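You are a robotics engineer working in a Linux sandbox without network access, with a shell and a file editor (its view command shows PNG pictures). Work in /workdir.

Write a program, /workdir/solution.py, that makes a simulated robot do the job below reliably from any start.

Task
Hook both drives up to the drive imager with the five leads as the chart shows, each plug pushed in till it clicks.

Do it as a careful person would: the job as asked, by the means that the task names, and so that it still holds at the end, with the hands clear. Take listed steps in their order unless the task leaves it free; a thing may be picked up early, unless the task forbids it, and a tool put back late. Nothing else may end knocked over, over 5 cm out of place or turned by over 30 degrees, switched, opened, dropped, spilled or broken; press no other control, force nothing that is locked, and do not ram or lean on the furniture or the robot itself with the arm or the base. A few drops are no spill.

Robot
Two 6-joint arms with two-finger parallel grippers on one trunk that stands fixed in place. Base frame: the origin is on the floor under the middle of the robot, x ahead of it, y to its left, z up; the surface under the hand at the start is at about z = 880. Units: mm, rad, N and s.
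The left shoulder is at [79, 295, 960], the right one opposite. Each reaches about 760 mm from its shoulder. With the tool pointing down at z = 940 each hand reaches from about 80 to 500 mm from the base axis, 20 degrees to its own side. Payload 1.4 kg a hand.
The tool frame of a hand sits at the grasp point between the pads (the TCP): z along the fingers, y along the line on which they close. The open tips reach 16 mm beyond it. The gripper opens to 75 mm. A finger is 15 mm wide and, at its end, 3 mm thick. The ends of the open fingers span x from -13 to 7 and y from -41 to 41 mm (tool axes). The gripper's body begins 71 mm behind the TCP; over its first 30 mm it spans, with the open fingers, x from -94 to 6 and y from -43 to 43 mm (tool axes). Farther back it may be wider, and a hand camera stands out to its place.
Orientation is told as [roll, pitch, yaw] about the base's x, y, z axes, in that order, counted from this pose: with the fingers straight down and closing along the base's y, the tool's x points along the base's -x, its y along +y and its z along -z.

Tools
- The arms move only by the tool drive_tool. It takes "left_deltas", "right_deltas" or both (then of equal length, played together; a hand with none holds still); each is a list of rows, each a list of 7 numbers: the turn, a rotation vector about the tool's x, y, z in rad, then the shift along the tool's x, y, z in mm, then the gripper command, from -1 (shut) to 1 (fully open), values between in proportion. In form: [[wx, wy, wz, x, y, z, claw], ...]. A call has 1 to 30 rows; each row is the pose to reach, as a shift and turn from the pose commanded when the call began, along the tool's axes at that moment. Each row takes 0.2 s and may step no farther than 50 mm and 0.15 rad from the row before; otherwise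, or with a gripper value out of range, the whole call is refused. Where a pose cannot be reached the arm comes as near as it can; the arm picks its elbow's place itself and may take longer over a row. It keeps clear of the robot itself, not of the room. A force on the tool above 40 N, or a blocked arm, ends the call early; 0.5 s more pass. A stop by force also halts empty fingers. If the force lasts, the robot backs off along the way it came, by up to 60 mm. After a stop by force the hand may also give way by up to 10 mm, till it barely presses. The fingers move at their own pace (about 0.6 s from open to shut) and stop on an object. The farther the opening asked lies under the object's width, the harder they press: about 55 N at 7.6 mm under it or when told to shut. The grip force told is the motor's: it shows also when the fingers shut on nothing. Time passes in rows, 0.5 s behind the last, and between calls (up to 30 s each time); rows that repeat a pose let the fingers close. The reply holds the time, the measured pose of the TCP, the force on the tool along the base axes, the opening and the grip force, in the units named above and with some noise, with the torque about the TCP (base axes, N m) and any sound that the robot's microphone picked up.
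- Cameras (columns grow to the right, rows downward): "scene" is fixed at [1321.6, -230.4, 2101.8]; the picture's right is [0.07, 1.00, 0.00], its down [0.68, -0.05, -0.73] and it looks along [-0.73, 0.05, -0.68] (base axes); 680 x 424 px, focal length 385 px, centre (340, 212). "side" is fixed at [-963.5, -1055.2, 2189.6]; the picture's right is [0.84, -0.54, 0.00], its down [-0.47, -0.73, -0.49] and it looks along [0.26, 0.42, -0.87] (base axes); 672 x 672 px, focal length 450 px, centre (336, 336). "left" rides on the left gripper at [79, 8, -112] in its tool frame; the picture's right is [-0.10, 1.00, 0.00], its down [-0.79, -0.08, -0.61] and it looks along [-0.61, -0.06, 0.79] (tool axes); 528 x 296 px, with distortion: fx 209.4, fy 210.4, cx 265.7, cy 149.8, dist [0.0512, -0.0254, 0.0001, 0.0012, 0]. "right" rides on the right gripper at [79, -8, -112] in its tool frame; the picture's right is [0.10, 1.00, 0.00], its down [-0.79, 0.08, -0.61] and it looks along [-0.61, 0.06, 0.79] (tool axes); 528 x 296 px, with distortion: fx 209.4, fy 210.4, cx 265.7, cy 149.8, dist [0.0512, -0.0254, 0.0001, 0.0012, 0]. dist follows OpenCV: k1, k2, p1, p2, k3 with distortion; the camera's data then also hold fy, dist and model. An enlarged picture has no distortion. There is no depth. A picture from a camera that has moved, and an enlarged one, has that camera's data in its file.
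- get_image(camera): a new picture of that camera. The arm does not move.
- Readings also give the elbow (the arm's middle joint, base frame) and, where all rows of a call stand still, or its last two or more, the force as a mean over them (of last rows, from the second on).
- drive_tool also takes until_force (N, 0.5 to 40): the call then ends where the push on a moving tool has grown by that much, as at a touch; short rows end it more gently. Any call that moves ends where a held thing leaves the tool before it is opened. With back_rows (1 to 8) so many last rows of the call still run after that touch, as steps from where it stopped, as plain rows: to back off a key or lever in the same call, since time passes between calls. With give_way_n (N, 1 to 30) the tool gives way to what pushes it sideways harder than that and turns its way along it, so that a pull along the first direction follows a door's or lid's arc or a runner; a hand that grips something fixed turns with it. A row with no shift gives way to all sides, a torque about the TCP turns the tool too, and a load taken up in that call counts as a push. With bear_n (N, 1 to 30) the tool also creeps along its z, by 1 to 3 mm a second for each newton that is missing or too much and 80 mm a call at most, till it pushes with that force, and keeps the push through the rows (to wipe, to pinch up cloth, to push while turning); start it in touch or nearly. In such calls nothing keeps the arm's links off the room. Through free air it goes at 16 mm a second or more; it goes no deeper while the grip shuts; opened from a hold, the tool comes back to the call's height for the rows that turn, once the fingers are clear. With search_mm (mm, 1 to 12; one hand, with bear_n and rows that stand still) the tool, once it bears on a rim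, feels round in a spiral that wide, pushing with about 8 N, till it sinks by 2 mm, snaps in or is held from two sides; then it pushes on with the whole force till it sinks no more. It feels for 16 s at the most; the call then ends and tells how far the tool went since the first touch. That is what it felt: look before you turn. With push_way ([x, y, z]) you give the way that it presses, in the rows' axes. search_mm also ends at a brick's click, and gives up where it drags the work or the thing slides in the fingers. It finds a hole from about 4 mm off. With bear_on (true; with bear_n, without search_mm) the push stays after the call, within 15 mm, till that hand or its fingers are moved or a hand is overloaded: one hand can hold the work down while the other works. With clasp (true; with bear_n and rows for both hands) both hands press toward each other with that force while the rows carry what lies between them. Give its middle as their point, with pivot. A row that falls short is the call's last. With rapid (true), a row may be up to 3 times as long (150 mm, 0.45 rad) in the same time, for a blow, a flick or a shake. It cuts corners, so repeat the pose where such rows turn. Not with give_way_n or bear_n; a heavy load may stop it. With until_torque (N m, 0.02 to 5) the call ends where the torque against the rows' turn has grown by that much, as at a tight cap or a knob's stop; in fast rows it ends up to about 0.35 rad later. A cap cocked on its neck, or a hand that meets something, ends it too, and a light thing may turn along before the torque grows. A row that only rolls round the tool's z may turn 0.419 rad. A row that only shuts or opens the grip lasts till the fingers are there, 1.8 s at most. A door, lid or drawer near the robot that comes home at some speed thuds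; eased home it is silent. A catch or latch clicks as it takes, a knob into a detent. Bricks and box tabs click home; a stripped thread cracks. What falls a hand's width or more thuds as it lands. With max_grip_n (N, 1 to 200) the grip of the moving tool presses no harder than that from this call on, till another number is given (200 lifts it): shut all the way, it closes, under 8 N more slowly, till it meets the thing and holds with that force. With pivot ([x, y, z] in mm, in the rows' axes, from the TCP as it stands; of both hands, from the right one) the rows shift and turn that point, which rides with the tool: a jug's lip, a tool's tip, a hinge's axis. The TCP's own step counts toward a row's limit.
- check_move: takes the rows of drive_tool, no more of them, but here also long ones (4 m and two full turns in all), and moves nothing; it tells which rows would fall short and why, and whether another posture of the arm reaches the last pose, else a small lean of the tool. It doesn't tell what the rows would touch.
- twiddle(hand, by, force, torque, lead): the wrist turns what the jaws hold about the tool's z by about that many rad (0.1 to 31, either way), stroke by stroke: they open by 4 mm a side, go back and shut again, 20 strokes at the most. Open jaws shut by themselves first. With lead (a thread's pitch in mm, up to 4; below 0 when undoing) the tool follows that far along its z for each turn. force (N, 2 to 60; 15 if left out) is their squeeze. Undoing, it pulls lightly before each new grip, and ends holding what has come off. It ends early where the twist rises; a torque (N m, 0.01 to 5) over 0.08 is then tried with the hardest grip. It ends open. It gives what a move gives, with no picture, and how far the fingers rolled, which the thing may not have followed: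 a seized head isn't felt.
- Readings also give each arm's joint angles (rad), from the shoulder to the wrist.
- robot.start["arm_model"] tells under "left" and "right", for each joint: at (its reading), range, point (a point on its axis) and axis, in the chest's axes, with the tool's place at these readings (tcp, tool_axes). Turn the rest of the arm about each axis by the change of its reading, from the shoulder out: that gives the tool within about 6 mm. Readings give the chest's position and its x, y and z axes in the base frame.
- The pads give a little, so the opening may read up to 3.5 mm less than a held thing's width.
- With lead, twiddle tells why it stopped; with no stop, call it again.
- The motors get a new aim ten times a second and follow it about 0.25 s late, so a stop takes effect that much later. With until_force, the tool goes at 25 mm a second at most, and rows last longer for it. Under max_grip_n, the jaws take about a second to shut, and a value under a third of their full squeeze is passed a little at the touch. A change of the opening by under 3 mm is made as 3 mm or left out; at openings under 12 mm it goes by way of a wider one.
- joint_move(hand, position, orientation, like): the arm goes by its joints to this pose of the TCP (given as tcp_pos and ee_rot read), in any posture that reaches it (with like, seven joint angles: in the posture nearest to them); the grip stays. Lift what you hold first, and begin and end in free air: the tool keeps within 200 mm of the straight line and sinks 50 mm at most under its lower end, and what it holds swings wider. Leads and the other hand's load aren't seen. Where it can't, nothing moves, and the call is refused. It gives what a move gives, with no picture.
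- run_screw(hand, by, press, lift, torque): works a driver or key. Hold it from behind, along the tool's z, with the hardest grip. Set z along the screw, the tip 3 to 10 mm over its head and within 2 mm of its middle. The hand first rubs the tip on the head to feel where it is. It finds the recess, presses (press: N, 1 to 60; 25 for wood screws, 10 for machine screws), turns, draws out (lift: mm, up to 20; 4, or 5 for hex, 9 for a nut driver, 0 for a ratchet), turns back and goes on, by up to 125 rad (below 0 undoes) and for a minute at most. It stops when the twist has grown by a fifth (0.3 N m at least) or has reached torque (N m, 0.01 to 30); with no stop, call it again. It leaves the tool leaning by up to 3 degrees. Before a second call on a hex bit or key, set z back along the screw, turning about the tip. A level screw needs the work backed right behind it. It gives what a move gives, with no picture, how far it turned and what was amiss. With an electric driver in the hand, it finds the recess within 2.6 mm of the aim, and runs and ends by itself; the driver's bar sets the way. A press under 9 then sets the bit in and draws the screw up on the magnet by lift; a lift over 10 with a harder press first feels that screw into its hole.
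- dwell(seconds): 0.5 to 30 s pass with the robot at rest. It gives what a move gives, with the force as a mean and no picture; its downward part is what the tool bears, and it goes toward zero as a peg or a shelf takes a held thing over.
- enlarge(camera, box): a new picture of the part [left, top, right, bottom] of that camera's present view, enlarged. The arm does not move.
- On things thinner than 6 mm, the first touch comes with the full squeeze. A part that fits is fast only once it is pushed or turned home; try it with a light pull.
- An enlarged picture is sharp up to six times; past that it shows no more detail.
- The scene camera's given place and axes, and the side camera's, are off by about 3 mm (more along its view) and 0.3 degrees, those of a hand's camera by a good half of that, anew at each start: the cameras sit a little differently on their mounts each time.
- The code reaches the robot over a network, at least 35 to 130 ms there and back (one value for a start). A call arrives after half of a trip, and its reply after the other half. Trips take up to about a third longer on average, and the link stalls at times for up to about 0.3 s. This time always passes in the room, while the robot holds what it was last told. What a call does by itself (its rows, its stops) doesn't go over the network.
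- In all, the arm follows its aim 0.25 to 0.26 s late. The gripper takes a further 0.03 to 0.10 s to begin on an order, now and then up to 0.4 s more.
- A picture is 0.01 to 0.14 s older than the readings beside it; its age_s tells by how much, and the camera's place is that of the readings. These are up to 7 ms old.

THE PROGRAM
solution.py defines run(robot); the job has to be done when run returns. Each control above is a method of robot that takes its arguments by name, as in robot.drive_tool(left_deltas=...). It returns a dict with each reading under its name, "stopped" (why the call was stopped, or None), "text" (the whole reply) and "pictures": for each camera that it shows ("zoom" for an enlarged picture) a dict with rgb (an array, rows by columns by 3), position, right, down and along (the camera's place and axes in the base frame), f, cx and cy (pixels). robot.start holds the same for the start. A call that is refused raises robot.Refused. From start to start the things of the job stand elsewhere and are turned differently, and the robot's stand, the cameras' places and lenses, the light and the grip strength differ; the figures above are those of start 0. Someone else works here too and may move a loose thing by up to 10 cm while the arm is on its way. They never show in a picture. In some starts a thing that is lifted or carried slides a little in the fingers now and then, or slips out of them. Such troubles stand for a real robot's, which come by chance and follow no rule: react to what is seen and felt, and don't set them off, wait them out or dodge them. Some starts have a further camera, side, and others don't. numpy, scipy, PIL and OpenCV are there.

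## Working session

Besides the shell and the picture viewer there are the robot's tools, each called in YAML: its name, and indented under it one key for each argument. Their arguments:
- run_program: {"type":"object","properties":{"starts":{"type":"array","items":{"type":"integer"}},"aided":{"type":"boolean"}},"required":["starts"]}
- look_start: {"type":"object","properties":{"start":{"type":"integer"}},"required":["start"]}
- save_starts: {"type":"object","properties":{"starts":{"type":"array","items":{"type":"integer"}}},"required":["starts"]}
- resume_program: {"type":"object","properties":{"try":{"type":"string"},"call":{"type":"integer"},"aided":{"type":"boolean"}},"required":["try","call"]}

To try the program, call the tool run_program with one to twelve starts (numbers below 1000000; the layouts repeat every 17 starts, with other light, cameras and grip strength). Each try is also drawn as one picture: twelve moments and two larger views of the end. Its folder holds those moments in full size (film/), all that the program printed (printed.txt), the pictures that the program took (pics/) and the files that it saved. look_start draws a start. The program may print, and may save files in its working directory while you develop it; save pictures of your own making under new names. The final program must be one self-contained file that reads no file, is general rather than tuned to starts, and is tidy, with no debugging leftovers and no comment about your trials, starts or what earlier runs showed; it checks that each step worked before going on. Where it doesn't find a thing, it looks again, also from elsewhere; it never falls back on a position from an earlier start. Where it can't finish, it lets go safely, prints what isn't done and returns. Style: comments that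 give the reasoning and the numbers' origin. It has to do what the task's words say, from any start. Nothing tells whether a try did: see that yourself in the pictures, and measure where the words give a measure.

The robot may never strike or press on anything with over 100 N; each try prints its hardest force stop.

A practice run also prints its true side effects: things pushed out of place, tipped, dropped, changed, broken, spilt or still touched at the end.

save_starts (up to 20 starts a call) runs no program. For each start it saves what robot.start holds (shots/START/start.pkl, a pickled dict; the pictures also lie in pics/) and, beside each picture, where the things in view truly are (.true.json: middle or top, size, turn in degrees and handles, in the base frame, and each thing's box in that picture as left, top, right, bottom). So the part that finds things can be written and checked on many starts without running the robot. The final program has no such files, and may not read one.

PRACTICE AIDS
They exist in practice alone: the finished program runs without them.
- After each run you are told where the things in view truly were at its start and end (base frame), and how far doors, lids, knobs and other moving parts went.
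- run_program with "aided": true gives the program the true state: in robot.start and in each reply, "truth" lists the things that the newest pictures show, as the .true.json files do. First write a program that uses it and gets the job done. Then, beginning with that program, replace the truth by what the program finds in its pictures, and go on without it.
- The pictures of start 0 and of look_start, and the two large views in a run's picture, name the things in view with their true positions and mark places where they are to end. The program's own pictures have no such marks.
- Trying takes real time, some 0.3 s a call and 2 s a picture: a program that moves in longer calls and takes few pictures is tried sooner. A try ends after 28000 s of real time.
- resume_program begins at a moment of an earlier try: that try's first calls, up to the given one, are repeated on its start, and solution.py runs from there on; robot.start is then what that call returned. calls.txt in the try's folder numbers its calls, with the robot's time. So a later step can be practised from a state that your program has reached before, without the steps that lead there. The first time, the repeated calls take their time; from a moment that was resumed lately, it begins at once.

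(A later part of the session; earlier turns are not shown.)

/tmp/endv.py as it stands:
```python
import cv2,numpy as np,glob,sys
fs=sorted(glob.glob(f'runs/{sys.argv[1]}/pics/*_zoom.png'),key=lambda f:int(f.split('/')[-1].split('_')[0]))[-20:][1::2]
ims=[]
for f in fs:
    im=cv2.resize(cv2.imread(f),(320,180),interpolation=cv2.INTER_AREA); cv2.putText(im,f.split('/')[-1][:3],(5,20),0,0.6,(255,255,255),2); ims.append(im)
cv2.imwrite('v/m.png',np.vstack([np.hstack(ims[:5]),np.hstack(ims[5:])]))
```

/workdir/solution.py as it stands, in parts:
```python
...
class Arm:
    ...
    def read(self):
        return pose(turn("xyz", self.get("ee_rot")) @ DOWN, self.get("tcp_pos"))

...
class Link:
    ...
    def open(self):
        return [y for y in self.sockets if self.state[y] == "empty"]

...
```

View /workdir/v/m.png

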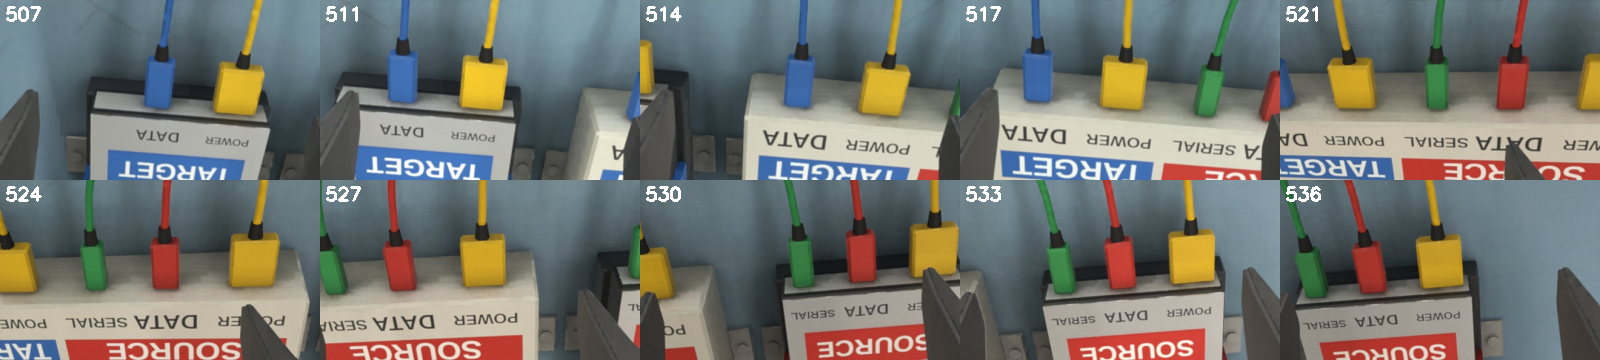

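run_program:
  starts: [488,489,490,491,492,736,1817,20481,77123,305711,640002,999331]

```text
start 488: the program ran to its end; ended at 682 s after 469 calls; force stops 0; side effects: none; picture: runs/083_start488/film.png
truly, at the start (base frame, mm): red data lead middle [321.0, -119.0, 743.0]; red data plug middle [393.0, -54.0, 745.0], turned -65.0 degrees; red data plug middle [417.0, -105.0, 745.0], turned -65.0 degrees; yellow power lead middle [580.0, 410.0, 743.0]; yellow power plug middle [674.0, 390.0, 745.0], turned -119.0 degrees; yellow power plug middle [647.0, 341.0, 745.0], turned -119.0 degrees; green serial lead middle [339.0, 31.0, 743.0]; green serial plug middle [434.0, 43.0, 745.0], turned -99.0 degrees; green serial plug middle [425.0, -12.0, 745.0], turned -99.0 degrees; yellow power lead middle [361.0, -298.0, 743.0]; yellow power plug middle [439.0, -241.0, 745.0], turned -70.0 degrees; yellow power plug middle [458.0, -293.0, 745.0], turned -70.0 degrees; blue data lead middle [308.0, 128.0, 743.0]; blue data plug middle [395.0, 170.0, 745.0], turned -81.0 degrees; blue data plug middle [404.0, 114.0, 745.0], turned -81.0 degrees
truly, at the end (base frame, mm): red data lead middle [382.0, 141.0, 760.0]; red data plug middle [466.0, 225.0, 776.0], turned -90.0 degrees; red data plug middle [466.0, 58.0, 776.0], turned -91.0 degrees; yellow power lead middle [381.0, 184.0, 762.0]; yellow power plug middle [466.0, 264.0, 776.0], turned -90.0 degrees; green serial lead middle [383.0, 104.0, 759.0]; green serial plug middle [466.0, 192.0, 775.0], turned -89.0 degrees; green serial plug middle [466.0, 18.0, 776.0], turned -90.0 degrees; yellow power lead middle [379.0, -101.0, 758.0]; yellow power plug middle [466.0, -31.0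, 776.0], turned -89.0 degrees; yellow power plug middle [466.0, -170.0, 776.0], turned -90.0 degrees; blue data lead middle [379.0, -144.0, 759.0]; blue data plug middle [466.0, -77.0, 776.0], turned -90.0 degrees; blue data plug middle [466.0, -214.0, 776.0], turned -90.0 degrees; plug-in power module middle [320.0, 573.0, 763.0], turned -90.0 degrees
All ten plugs are home.

start 489: the program ran to its end; ended at 656 s after 484 calls; force stops 0; side effects: none; picture: runs/083_start489/film.png
truly, at the start (base frame, mm): red data lead middle [316.0, -176.0, 743.0]; red data plug middle [409.0, -153.0, 745.0], turned -93.0 degrees; red data plug middle [406.0, -209.0, 745.0], turned -93.0 degrees; yellow power lead middle [631.0, 270.0, 743.0]; yellow power plug middle [713.0, 238.0, 745.0], turned -113.0 degrees; yellow power plug middle [691.0, 187.0, 745.0], turned -113.0 degrees; green serial lead middle [297.0, -45.0, 743.0]; green serial plug middle [393.0, -33.0, 745.0], turned -99.0 degrees; green serial plug middle [383.0, -88.0, 745.0], turned -100.0 degrees; yellow power lead middle [411.0, -402.0, 743.0]; yellow power plug middle [496.0, -357.0, 745.0], turned -79.0 degrees; yellow power plug middle [507.0, -412.0, 745.0], turned -79.0 degrees; blue data lead middle [338.0, 34.0, 743.0]; blue data plug middle [431.0, 60.0, 745.0], turned -90.0 degrees; blue data plug middle [430.0, 4.0, 745.0], turned -91.0 degrees; plug-in power module middle [320.0, 523.0, 763.0], turned -90.0 degrees
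truly, at the end (base frame, mm): red data lead middle [382.0, 91.0, 759.0]; red data plug middle [466.0, 175.0, 776.0], turned -90.0 degrees; red data plug middle [466.0, 8.0, 776.0], turned -91.0 degrees; yellow power lead middle [383.0, 146.0, 759.0]; yellow power plug middle [466.0, 214.0, 776.0], turned -90.0 degrees; yellow power plug middle [466.0, 55.0, 775.0], turned -90.0 degrees; green serial lead middle [384.0, 55.0, 758.0]; green serial plug middle [466.0, 142.0, 776.0], turned -90.0 degrees; green serial plug middle [466.0, -32.0, 776.0], turned -90.0 degrees; yellow power lead middle [379.0, -150.0, 759.0]; yellow power plug middle [466.0, -80.0, 776.0], turned -89.0 degrees; yellow power plug middle [466.0, -220.0, 776.0], turned -91.0 degrees; blue data lead middle [379.0, -194.0, 759.0]; blue data plug middle [466.0, -127.0, 776.0], turned -89.0 degrees; blue data plug middle [466.0, -264.0, 776.0], turned -91.0 degrees; plug-in power module middle [320.0, 523.0, 763.0], turned -90.0 degrees
All ten plugs are home.

start 490: the program ran to its end; ended at 764 s after 523 calls; force stops 0; side effects: none; picture: runs/083_start490/film.png
truly, at the start (base frame, mm): red data lead middle [303.0, -152.0, 743.0]; red data plug middle [394.0, -120.0, 745.0], turned -87.0 degrees; red data plug middle [396.0, -176.0, 745.0], turned -87.0 degrees; yellow power lead middle [534.0, 341.0, 743.0]; yellow power plug middle [621.0, 383.0, 745.0], turned -81.0 degrees; yellow power plug middle [630.0, 328.0, 745.0], turned -81.0 degrees; green serial lead middle [347.0, -21.0, 743.0]; green serial plug middle [440.0, 3.0, 745.0], turned -92.0 degrees; green serial plug middle [438.0, -53.0, 745.0], turned -92.0 degrees; yellow power lead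 middle [484.0, -412.0, 743.0]; yellow power plug middle [577.0, -387.0, 745.0], turned -92.0 degrees; yellow power plug middle [575.0, -443.0, 745.0], turned -92.0 degrees; blue data lead middle [348.0, 123.0, 743.0]; blue data plug middle [439.0, 153.0, 745.0], turned -88.0 degrees; blue data plug middle [441.0, 97.0, 745.0], turned -88.0 degrees; laser printer cord middle [584.0, -666.0, 937.0]
truly, at the end (base frame, mm): red data lead middle [383.0, 91.0, 758.0]; red data plug middle [466.0, 175.0, 776.0], turned -90.0 degrees; red data plug middle [466.0, 8.0, 776.0], turned -91.0 degrees; yellow power lead middle [381.0, 135.0, 758.0]; yellow power plug middle [466.0, 214.0, 775.0], turned -90.0 degrees; yellow power plug middle [466.0, 55.0, 776.0], turned -91.0 degrees; green serial lead middle [385.0, 56.0, 758.0]; green serial plug middle [466.0, 142.0, 776.0], turned -90.0 degrees; green serial plug middle [466.0, -32.0, 776.0], turned -90.0 degrees; yellow power lead middle [379.0, -150.0, 758.0]; yellow power plug middle [466.0, -80.0, 776.0], turned -90.0 degrees; yellow power plug middle [466.0, -220.0, 776.0], turned -90.0 degrees; blue data lead middle [379.0, -195.0, 759.0]; blue data plug middle [466.0, -127.0, 776.0], turned -90.0 degrees; blue data plug middle [466.0, -264.0, 776.0], turned -90.0 degrees; plug-in power module middle [320.0, 523.0, 763.0], turned -90.0 degrees
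All ten plugs are home.

start 491: the program ran to its end; ended at 781 s after 550 calls; force stops 1, the hardest at 40 N; side effects: none; picture: runs/083_start491/film.png
truly, at the start (base frame, mm): red data lead middle [289.0, 91.0, 744.0]; red data plug middle [384.0, 114.0, 746.0], turned -93.0 degrees; red data plug middle [378.0, 59.0, 745.0], turned -92.0 degrees; yellow power lead middle [615.0, 457.0, 743.0]; yellow power plug middle [708.0, 482.0, 745.0], turned -92.0 degrees; yellow power plug middle [706.0, 426.0, 745.0], turned -92.0 degrees; green serial lead middle [355.0, 107.0, 743.0]; green serial plug middle [440.0, 151.0, 745.0], turned -79.0 degrees; green serial plug middle [451.0, 96.0, 745.0], turned -79.0 degrees; yellow power lead middle [438.0, -264.0, 743.0]; yellow power plug middle [527.0, -226.0, 745.0], turned -83.0 degrees; yellow power plug middle [533.0, -281.0, 745.0], turned -83.0 degrees; blue data lead middle [391.0, 277.0, 743.0]; blue data plug middle [477.0, 321.0, 745.0], turned -79.0 degrees; blue data plug middle [487.0, 266.0, 745.0], turned -79.0 degrees
truly, at the end (base frame, mm): red data lead middle [432.0, 243.0, 761.0]; red data plug middle [516.0, 325.0, 776.0], turned -90.0 degrees; red data plug middle [516.0, 158.0, 776.0], turned -91.0 degrees; yellow power lead middle [430.0, 284.0, 762.0]; yellow power plug middle [516.0, 364.0, 776.0], turned -90.0 degrees; yellow power plug middle [516.0, 205.0, 776.0], turned -90.0 degrees; green serial lead middle [433.0, 205.0, 759.0]; green serial plug middle [516.0, 292.0, 776.0], turned -90.0 degrees; green serial plug middle [516.0, 118.0, 776.0], turned -91.0 degrees; yellow power lead middle [428.0, -2.0, 760.0]; yellow power plug middle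 [515.0, 69.0, 776.0], turned -88.0 degrees; yellow power plug middle [516.0, -70.0, 776.0], turned -90.0 degrees; blue data lead middle [428.0, -44.0, 762.0]; blue data plug middle [516.0, 23.0, 776.0], turned -90.0 degrees; blue data plug middle [516.0, -114.0, 776.0], turned -91.0 degrees
All ten plugs are home.

start 492: the program ran to its end; ended at 880 s after 607 calls; force stops 0; side effects: none; picture: runs/083_start492/film.png
truly, at the start (base frame, mm): red data lead middle [252.0, -16.0, 743.0]; red data plug middle [346.0, 6.0, 745.0], turned -94.0 degrees; red data plug middle [343.0, -50.0, 745.0], turned -94.0 degrees; yellow power lead middle [352.0, 465.0, 743.0]; yellow power plug middle [449.0, 471.0, 745.0], turned -104.0 degrees; yellow power plug middle [436.0, 416.0, 745.0], turned -104.0 degrees; green serial lead middle [339.0, 67.0, 743.0]; green serial plug middle [435.0, 93.0, 745.0], turned -95.0 degrees; green serial plug middle [431.0, 38.0, 745.0], turned -95.0 degrees; yellow power lead middle [392.0, -338.0, 743.0]; yellow power plug middle [457.0, -267.0, 745.0], turned -59.0 degrees; yellow power plug middle [486.0, -315.0, 745.0], turned -59.0 degrees; blue data lead middle [236.0, 94.0, 742.0]; blue data plug middle [327.0, 122.0, 745.0], turned -90.0 degrees; blue data plug middle [329.0, 66.0, 746.0], turned -91.0 degrees; plug-in power module middle [320.0, 623.0, 763.0], turned -90.0 degrees
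truly, at the end (base frame, mm): red data lead middle [382.0, 191.0, 764.0]; red data plug middle [466.0, 108.0, 776.0], turned 89.0 degrees; red data plug middle [466.0, 275.0, 776.0], turned 91.0 degrees; yellow power lead middle [380.0, 235.0, 763.0]; yellow power plug middle [466.0, 314.0, 775.0], turned -90.0 degrees; yellow power plug middle [466.0, 155.0, 776.0], turned -92.0 degrees; green serial lead middle [383.0, 153.0, 760.0]; green serial plug middle [466.0, 242.0, 776.0], turned -90.0 degrees; green serial plug middle [466.0, 68.0, 776.0], turned -90.0 degrees; yellow power lead middle [379.0, -52.0, 758.0]; yellow power plug middle [466.0, 20.0, 776.0], turned -89.0 degrees; yellow power plug middle [466.0, -120.0, 776.0], turned -91.0 degrees; blue data lead middle [377.0, -95.0, 770.0]; blue data plug middle [466.0, -164.0, 776.0], turned 89.0 degrees; blue data plug middle [466.0, -27.0, 776.0], turned 90.0 degrees; laser printer cord middle [584.0, -566.0, 937.0]
All ten plugs are home.

start 736: the program ran to its end; ended at 800 s after 576 calls; force stops 0; side effects: none; picture: runs/083_start736/film.png
truly, at the start (base frame, mm): red data lead middle [304.0, -79.0, 743.0]; red data plug middle [400.0, -95.0, 745.0], turned -115.0 degrees; red data plug middle [375.0, -141.0, 745.0], turned -115.0 degrees; yellow power lead middle [401.0, 318.0, 743.0]; yellow power plug middle [475.0, 380.0, 745.0], turned -67.0 degrees; yellow power plug middle [497.0, 329.0, 745.0], turned -67.0 degrees; green serial lead middle [312.0, -8.0, 768.0]; green serial plug middle [392.0, 18.0, 746.0], turned -42.0 degrees; green serial plug middle [404.0, -30.0, 749.0], turned -15.0 degrees; yellow power lead middle [630.0, -330.0, 743.0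]; yellow power plug middle [674.0, -238.0, 745.0], turned -70.0 degrees; yellow power plug middle [693.0, -291.0, 745.0], turned -70.0 degrees; blue data lead middle [336.0, 96.0, 743.0]; blue data plug middle [432.0, 105.0, 745.0], turned -101.0 degrees; blue data plug middle [421.0, 50.0, 745.0], turned -101.0 degrees
truly, at the end (base frame, mm): red data lead middle [382.0, 91.0, 759.0]; red data plug middle [466.0, 175.0, 776.0], turned -89.0 degrees; red data plug middle [466.0, 8.0, 776.0], turned -90.0 degrees; yellow power lead middle [382.0, 134.0, 759.0]; yellow power plug middle [466.0, 214.0, 775.0], turned -90.0 degrees; yellow power plug middle [466.0, 55.0, 776.0], turned -90.0 degrees; green serial lead middle [384.0, 56.0, 759.0]; green serial plug middle [466.0, 142.0, 776.0], turned -90.0 degrees; green serial plug middle [466.0, -32.0, 776.0], turned -90.0 degrees; yellow power lead middle [388.0, -173.0, 759.0]; yellow power plug middle [466.0, -80.0, 776.0], turned -90.0 degrees; yellow power plug middle [466.0, -220.0, 776.0], turned -90.0 degrees; blue data lead middle [378.0, -195.0, 761.0]; blue data plug middle [466.0, -127.0, 776.0], turned -89.0 degrees; blue data plug middle [466.0, -264.0, 776.0], turned -90.0 degrees; plug-in power module middle [320.0, 523.0, 763.0], turned -90.0 degrees
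All ten plugs are home.

start 1817: the program ran to its end; ended at 719 s after 499 calls; force stops 1, the hardest at 40 N; side effects: none; picture: runs/083_start1817/film.png
truly, at the start (base frame, mm): red data lead middle [289.0, 91.0, 744.0]; red data plug middle [384.0, 114.0, 746.0], turned -93.0 degrees; red data plug middle [378.0, 58.0, 745.0], turned -92.0 degrees; yellow power lead middle [615.0, 457.0, 743.0]; yellow power plug middle [708.0, 482.0, 745.0], turned -92.0 degrees; yellow power plug middle [707.0, 426.0, 745.0], turned -92.0 degrees; green serial lead middle [355.0, 107.0, 743.0]; green serial plug middle [440.0, 151.0, 745.0], turned -79.0 degrees; green serial plug middle [451.0, 96.0, 745.0], turned -79.0 degrees; yellow power lead middle [438.0, -264.0, 743.0]; yellow power plug middle [527.0, -226.0, 745.0], turned -83.0 degrees; yellow power plug middle [533.0, -281.0, 745.0], turned -83.0 degrees; blue data lead middle [391.0, 277.0, 743.0]; blue data plug middle [477.0, 321.0, 745.0], turned -79.0 degrees; blue data plug middle [487.0, 266.0, 745.0], turned -79.0 degrees
truly, at the end (base frame, mm): red data lead middle [433.0, 243.0, 758.0]; red data plug middle [516.0, 325.0, 776.0], turned -90.0 degrees; red data plug middle [516.0, 158.0, 776.0], turned -91.0 degrees; yellow power lead middle [431.0, 283.0, 759.0]; yellow power plug middle [516.0, 364.0, 775.0], turned -90.0 degrees; yellow power plug middle [516.0, 205.0, 776.0], turned -90.0 degrees; green serial lead middle [434.0, 204.0, 757.0]; green serial plug middle [516.0, 292.0, 775.0], turned -90.0 degrees; green serial plug middle [516.0, 118.0, 776.0], turned -90.0 degrees; yellow power lead middle [429.0, 1.0, 758.0]; yellow power plug middle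 [516.0, 70.0, 776.0], turned -90.0 degrees; yellow power plug middle [516.0, -70.0, 776.0], turned -90.0 degrees; blue data lead middle [428.0, -44.0, 760.0]; blue data plug middle [516.0, 23.0, 776.0], turned -90.0 degrees; blue data plug middle [516.0, -114.0, 776.0], turned -90.0 degrees
All ten plugs are home.

start 20481: the program ran to its end; ended at 603 s after 443 calls; force stops 0; side effects: none; picture: runs/083_start20481/film.png
truly, at the start (base frame, mm): red data lead middle [316.0, -176.0, 743.0]; red data plug middle [409.0, -153.0, 745.0], turned -93.0 degrees; red data plug middle [406.0, -209.0, 745.0], turned -93.0 degrees; yellow power lead middle [631.0, 270.0, 743.0]; yellow power plug middle [713.0, 238.0, 745.0], turned -113.0 degrees; yellow power plug middle [691.0, 187.0, 745.0], turned -113.0 degrees; green serial lead middle [297.0, -45.0, 743.0]; green serial plug middle [393.0, -33.0, 745.0], turned -99.0 degrees; green serial plug middle [383.0, -88.0, 745.0], turned -100.0 degrees; yellow power lead middle [411.0, -402.0, 743.0]; yellow power plug middle [496.0, -357.0, 745.0], turned -79.0 degrees; yellow power plug middle [507.0, -412.0, 745.0], turned -79.0 degrees; blue data lead middle [338.0, 34.0, 743.0]; blue data plug middle [431.0, 60.0, 745.0], turned -90.0 degrees; blue data plug middle [430.0, 4.0, 745.0], turned -91.0 degrees
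truly, at the end (base frame, mm): red data lead middle [383.0, 91.0, 758.0]; red data plug middle [466.0, 175.0, 776.0], turned -90.0 degrees; red data plug middle [466.0, 8.0, 776.0], turned -91.0 degrees; yellow power lead middle [382.0, 147.0, 765.0]; yellow power plug middle [466.0, 214.0, 775.0], turned -90.0 degrees; yellow power plug middle [466.0, 55.0, 776.0], turned -90.0 degrees; green serial lead middle [384.0, 55.0, 757.0]; green serial plug middle [466.0, 142.0, 776.0], turned -90.0 degrees; green serial plug middle [466.0, -32.0, 776.0], turned -90.0 degrees; yellow power lead middle [379.0, -151.0, 758.0]; yellow power plug middle [466.0, -80.0, 776.0], turned -90.0 degrees; yellow power plug middle [466.0, -220.0, 776.0], turned -90.0 degrees; blue data lead middle [379.0, -195.0, 758.0]; blue data plug middle [466.0, -127.0, 776.0], turned -90.0 degrees; blue data plug middle [466.0, -264.0, 775.0], turned -90.0 degrees; plug-in power module middle [320.0, 523.0, 763.0], turned -90.0 degrees
All ten plugs are home.

start 77123: the program ran to its end; ended at 1070 s after 761 calls; force stops 0; side effects: none; picture: runs/083_start77123/film.png
truly, at the start (base frame, mm): red data lead middle [347.0, -116.0, 743.0]; red data plug middle [426.0, -62.0, 745.0], turned -73.0 degrees; red data plug middle [443.0, -116.0, 745.0], turned -73.0 degrees; yellow power lead middle [452.0, 338.0, 743.0]; yellow power plug middle [525.0, 402.0, 745.0], turned -65.0 degrees; yellow power plug middle [548.0, 351.0, 745.0], turned -65.0 degrees; green serial lead middle [324.0, 62.0, 743.0]; green serial plug middle [416.0, 35.0, 745.0], turned -124.0 degrees; green serial plug middle [385.0, -12.0, 745.0], turned -123.0 degrees; yellow power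 lead middle [488.0, -351.0, 743.0]; yellow power plug middle [569.0, -297.0, 745.0], turned -73.0 degrees; yellow power plug middle [585.0, -351.0, 745.0], turned -73.0 degrees; blue data lead middle [293.0, 80.0, 744.0]; blue data plug middle [358.0, 151.0, 745.0], turned -58.0 degrees; blue data plug middle [387.0, 104.0, 746.0], turned -60.0 degrees; laser printer cord middle [584.0, -616.0, 937.0]
truly, at the end (base frame, mm): red data lead middle [382.0, 142.0, 758.0]; red data plug middle [466.0, 225.0, 776.0], turned -89.0 degrees; red data plug middle [466.0, 59.0, 776.0], turned -91.0 degrees; yellow power lead middle [381.0, 184.0, 758.0]; yellow power plug middle [466.0, 264.0, 776.0], turned -88.0 degrees; yellow power plug middle [466.0, 106.0, 776.0], turned -92.0 degrees; green serial lead middle [384.0, 104.0, 758.0]; green serial plug middle [466.0, 192.0, 776.0], turned -90.0 degrees; green serial plug middle [466.0, 18.0, 776.0], turned -90.0 degrees; yellow power lead middle [394.0, -97.0, 768.0]; yellow power plug middle [465.0, -30.0, 776.0], turned 90.0 degrees; yellow power plug middle [466.0, -170.0, 776.0], turned 90.0 degrees; blue data lead middle [379.0, -144.0, 759.0]; blue data plug middle [466.0, -77.0, 776.0], turned -89.0 degrees; blue data plug middle [466.0, -214.0, 776.0], turned -90.0 degrees; plug-in power module middle [320.0, 574.0, 763.0], turned -90.0 degrees
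All ten plugs are home.

start 305711: the program ran to its end; ended at 701 s after 481 calls; force stops 0; side effects: none; picture: runs/083_start305711/film.png
truly, at the start (base frame, mm): red data lead middle [343.0, -98.0, 743.0]; red data plug middle [401.0, -21.0, 745.0], turned -54.0 degrees; red data plug middle [434.0, -66.0, 745.0], turned -54.0 degrees; yellow power lead middle [353.0, 335.0, 743.0]; yellow power plug middle [445.0, 365.0, 745.0], turned -89.0 degrees; yellow power plug middle [446.0, 309.0, 745.0], turned -89.0 degrees; green serial lead middle [287.0, 84.0, 743.0]; green serial plug middle [383.0, 95.0, 745.0], turned -100.0 degrees; green serial plug middle [373.0, 40.0, 745.0], turned -100.0 degrees; yellow power lead middle [618.0, -260.0, 743.0]; yellow power plug middle [686.0, -191.0, 745.0], turned -61.0 degrees; yellow power plug middle [713.0, -240.0, 745.0], turned -61.0 degrees; blue data lead middle [309.0, 179.0, 743.0]; blue data plug middle [401.0, 209.0, 745.0], turned -89.0 degrees; blue data plug middle [402.0, 153.0, 745.0], turned -89.0 degrees
truly, at the end (base frame, mm): red data lead middle [383.0, 191.0, 758.0]; red data plug middle [466.0, 275.0, 776.0], turned -89.0 degrees; red data plug middle [466.0, 108.0, 776.0], turned -91.0 degrees; yellow power lead middle [381.0, 233.0, 759.0]; yellow power plug middle [465.0, 314.0, 776.0], turned -89.0 degrees; yellow power plug middle [466.0, 155.0, 776.0], turned -90.0 degrees; green serial lead middle [384.0, 155.0, 757.0]; green serial plug middle [466.0, 242.0, 775.0], turned -90.0 degrees; green serial plug middle [466.0, 68.0, 776.0], turned -90.0 degrees; yellow power lead middle [379.0, -50.0, 758.0]; yellow power plug middle [466.0, 20.0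, 776.0], turned -90.0 degrees; yellow power plug middle [466.0, -120.0, 776.0], turned -90.0 degrees; blue data lead middle [378.0, -94.0, 760.0]; blue data plug middle [466.0, -27.0, 776.0], turned -90.0 degrees; blue data plug middle [466.0, -164.0, 776.0], turned -91.0 degrees; laser printer plug middle [630.0, -482.0, 1000.0], turned 0.0 degrees
All ten plugs are home.

start 640002: the program ran to its end; ended at 775 s after 532 calls; force stops 0; side effects: none; picture: runs/083_start640002/film.png
truly, at the start (base frame, mm): red data lead middle [364.0, -42.0, 743.0]; red data plug middle [460.0, -49.0, 745.0], turned -111.0 degrees; red data plug middle [439.0, -101.0, 745.0], turned -111.0 degrees; yellow power lead middle [639.0, 427.0, 743.0]; yellow power plug middle [735.0, 420.0, 745.0], turned -110.0 degrees; yellow power plug middle [716.0, 368.0, 745.0], turned -110.0 degrees; green serial lead middle [358.0, 73.0, 744.0]; green serial plug middle [455.0, 75.0, 746.0], turned -106.0 degrees; green serial plug middle [438.0, 21.0, 745.0], turned -105.0 degrees; yellow power lead middle [677.0, -359.0, 742.0]; yellow power plug middle [736.0, -283.0, 745.0], turned -55.0 degrees; yellow power plug middle [768.0, -329.0, 745.0], turned -55.0 degrees; blue data lead middle [388.0, 104.0, 743.0]; blue data plug middle [447.0, 178.0, 745.0], turned -60.0 degrees; blue data plug middle [484.0, 132.0, 745.0], turned -57.0 degrees; laser printer cord middle [634.0, -566.0, 937.0]
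truly, at the end (base frame, mm): red data lead middle [433.0, 191.0, 758.0]; red data plug middle [516.0, 275.0, 776.0], turned -89.0 degrees; red data plug middle [516.0, 108.0, 776.0], turned -91.0 degrees; yellow power lead middle [431.0, 235.0, 758.0]; yellow power plug middle [516.0, 314.0, 776.0], turned -90.0 degrees; yellow power plug middle [516.0, 155.0, 776.0], turned -90.0 degrees; green serial lead middle [434.0, 155.0, 758.0]; green serial plug middle [515.0, 242.0, 776.0], turned -90.0 degrees; green serial plug middle [516.0, 68.0, 776.0], turned -90.0 degrees; yellow power lead middle [429.0, -51.0, 760.0]; yellow power plug middle [516.0, 20.0, 776.0], turned -90.0 degrees; yellow power plug middle [516.0, -120.0, 776.0], turned -90.0 degrees; blue data lead middle [429.0, -94.0, 759.0]; blue data plug middle [516.0, -27.0, 776.0], turned -90.0 degrees; blue data plug middle [516.0, -164.0, 776.0], turned -91.0 degrees
All ten plugs are home.

start 999331: the program ran to its end; ended at 779 s after 538 calls; force stops 0; side effects: none; picture: runs/083_start999331/film.png
truly, at the start (base frame, mm): red data lead middle [364.0, -42.0, 743.0]; red data plug middle [460.0, -49.0, 745.0], turned -111.0 degrees; red data plug middle [439.0, -101.0, 745.0], turned -111.0 degrees; yellow power lead middle [639.0, 427.0, 743.0]; yellow power plug middle [735.0, 420.0, 745.0], turned -110.0 degrees; yellow power plug middle [716.0, 368.0, 745.0], turned -110.0 degrees; green serial lead middle [358.0, 73.0, 744.0]; green serial plug middle [455.0, 75.0, 746.0], turned -106.0 degrees; green serial plug middle [438.0, 21.0, 745.0], turned -105.0 degrees; yellow power lead middle [677.0, -359.0, 742.0]; yellow power plug middle [736.0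, -283.0, 745.0], turned -55.0 degrees; yellow power plug middle [768.0, -329.0, 745.0], turned -55.0 degrees; blue data lead middle [388.0, 104.0, 743.0]; blue data plug middle [447.0, 178.0, 745.0], turned -60.0 degrees; blue data plug middle [484.0, 132.0, 745.0], turned -57.0 degrees; plug-in power module middle [370.0, 624.0, 763.0], turned -90.0 degrees
truly, at the end (base frame, mm): red data lead middle [431.0, 191.0, 762.0]; red data plug middle [516.0, 275.0, 775.0], turned -89.0 degrees; red data plug middle [516.0, 109.0, 776.0], turned -91.0 degrees; yellow power lead middle [430.0, 235.0, 763.0]; yellow power plug middle [516.0, 314.0, 776.0], turned -90.0 degrees; yellow power plug middle [516.0, 155.0, 775.0], turned -91.0 degrees; green serial lead middle [433.0, 154.0, 759.0]; green serial plug middle [516.0, 242.0, 775.0], turned -90.0 degrees; green serial plug middle [516.0, 68.0, 776.0], turned -90.0 degrees; yellow power lead middle [430.0, -51.0, 759.0]; yellow power plug middle [516.0, 20.0, 775.0], turned -90.0 degrees; yellow power plug middle [516.0, -120.0, 776.0], turned -90.0 degrees; blue data lead middle [428.0, -95.0, 759.0]; blue data plug middle [516.0, -27.0, 775.0], turned -90.0 degrees; blue data plug middle [516.0, -164.0, 776.0], turned -90.0 degrees
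All ten plugs are home.
```

```bash
cd /workdir; md5sum solution.py final_082.py; python3 /tmp/endv.py 083_start488; ls -la v/m.png
```

```text
d041d258b71432d3b483a12912088628  solution.py
d041d258b71432d3b483a12912088628  final_082.py
-rw-r--r-- 1 agent agent 754136 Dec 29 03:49 v/m.png
```

View /workdir/v/m.png

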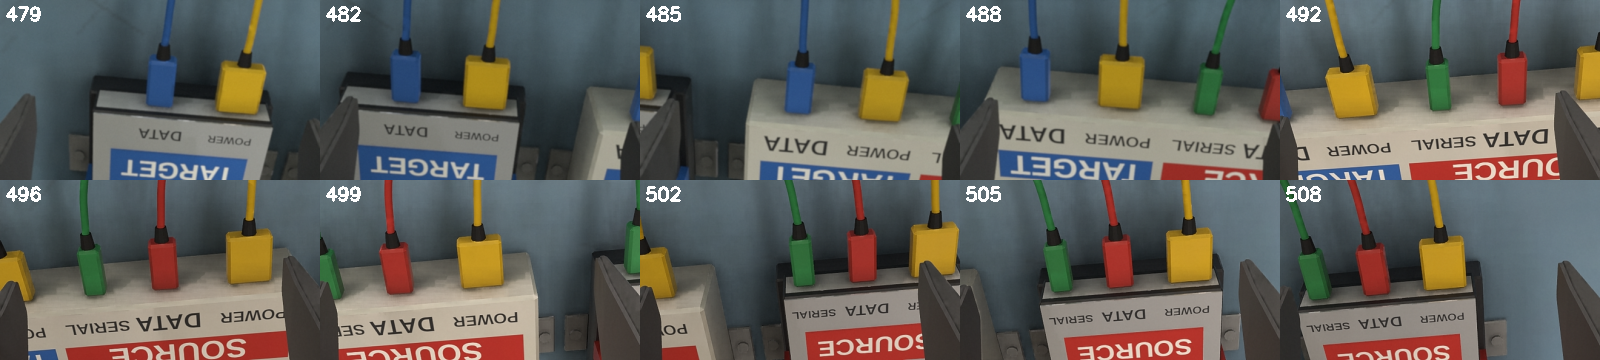

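```bash
cd /workdir; cat /tmp/endv.py; ls -d */083* 2>/dev/null | head -20; ls
```

```text
import cv2,numpy as np,glob,sys
fs=sorted(glob.glob(f'runs/{sys.argv[1]}/pics/*_zoom.png'),key=lambda f:int(f.split('/')[-1].split('_')[0]))[-20:][1::2]
ims=[]
for f in fs:
    im=cv2.resize(cv2.imread(f),(320,180),interpolation=cv2.INTER_AREA); cv2.putText(im,f.split('/')[-1][:3],(5,20),0,0.6,(255,255,255),2); ims.append(im)
cv2.imwrite('v/m.png',np.vstack([np.hstack(ims[:5]),np.hstack(ims[5:])]))
runs/083_start1817
runs/083_start20481
runs/083_start305711
runs/083_start488
runs/083_start489
runs/083_start490
runs/083_start491
runs/083_start492
runs/083_start640002
runs/083_start736
runs/083_start77123
runs/083_start999331
b.sh
ba.py
ba0.pkl
ba1.pkl
ba2.py
cal.py
cams.py
cs.py
cst.py
cw.py
dev.py
disp.py
drift.py
ec.pkl
ec.py
ed.py
final.py
final_075.py
final_082.py
gv.py
hue.py
hv.py
lay.py
lays.pkl
lg.sh
lg2.sh
lg3.sh
lib.py
lst.py
lt.py
lt2.py
mkreplay.py
mont.py
pe.py
pe2.py
pe3.py
pic.py
pics
pn.py
ps.py
rp.py
rp2.py
runs
sfm.pkl
sfm.py
shots
sol_024.py
sol_028.py
sol_030.py
sol_040.py
sol_043.py
sol_keep.py
solution.py
src
src_022
src_024
src_030
src_040
src_043
src_056
src_062
src_064
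src_071
src_072
src_073
src_075
src_080
src_082
st.py
start0
t1.py
t2.py
t3.py
t4.py
t5.py
t6.py
t7.py
t8.py
t9.py
v
wst.py
x1.py
x2.py
x3.py
x4.py
x5.py
x6.py
x7.py
x7b.py
x7c.py
x8.py
x9.py
x_base.py
xa.py
xb.py
xbare.py
xc.py
xd.py
xe.py
```

```bash
cd /workdir; python3 /tmp/endv.py 083_start77123; cp v/m.png v/m77123.png; for s in 082_start* 083_start*; do :; done; for d in runs/082_start* runs/083_start*; do echo "$d: $(cat $d/printed.txt | tr '\n' ' ' | cut -c1-200)"; done; python3 -c "import ast;ast.parse(open('solution.py').read());print('ok')"; grep -nE "open\(|truth|imwrite|pickle|np\.load" solution.py | head
```

```text
runs/082_start476: All ten plugs are home. 
runs/082_start477: All ten plugs are home. 
runs/082_start478: All ten plugs are home. 
runs/082_start479: All ten plugs are home. 
runs/082_start480: All ten plugs are home. 
runs/082_start481: All ten plugs are home. 
runs/082_start482: All ten plugs are home. 
runs/082_start483: All ten plugs are home. 
runs/082_start484: All ten plugs are home. 
runs/082_start485: All ten plugs are home. 
runs/082_start486: All ten plugs are home. 
runs/082_start487: All ten plugs are home. 
runs/083_start1817: All ten plugs are home. 
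runs/083_start20481: All ten plugs are home. 
runs/083_start305711: All ten plugs are home. 
runs/083_start488: All ten plugs are home. 
runs/083_start489: All ten plugs are home. 
runs/083_start490: All ten plugs are home. 
runs/083_start491: All ten plugs are home. 
runs/083_start492: All ten plugs are home. 
runs/083_start640002: All ten plugs are home. 
runs/083_start736: All ten plugs are home. 
runs/083_start77123: All ten plugs are home. 
runs/083_start999331: All ten plugs are home. 
ok
1550:    def open(self):
```

View /workdir/v/m77123.png

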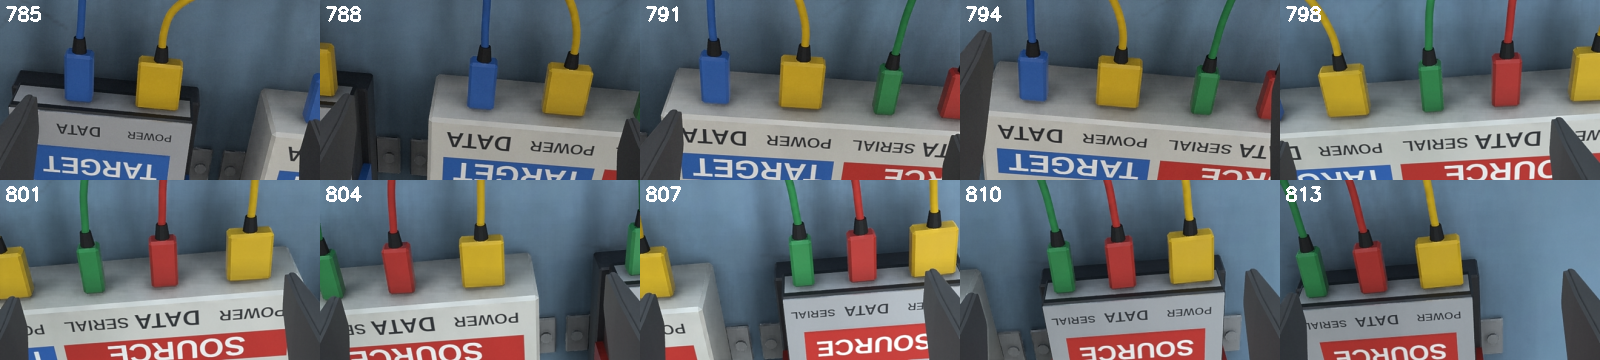

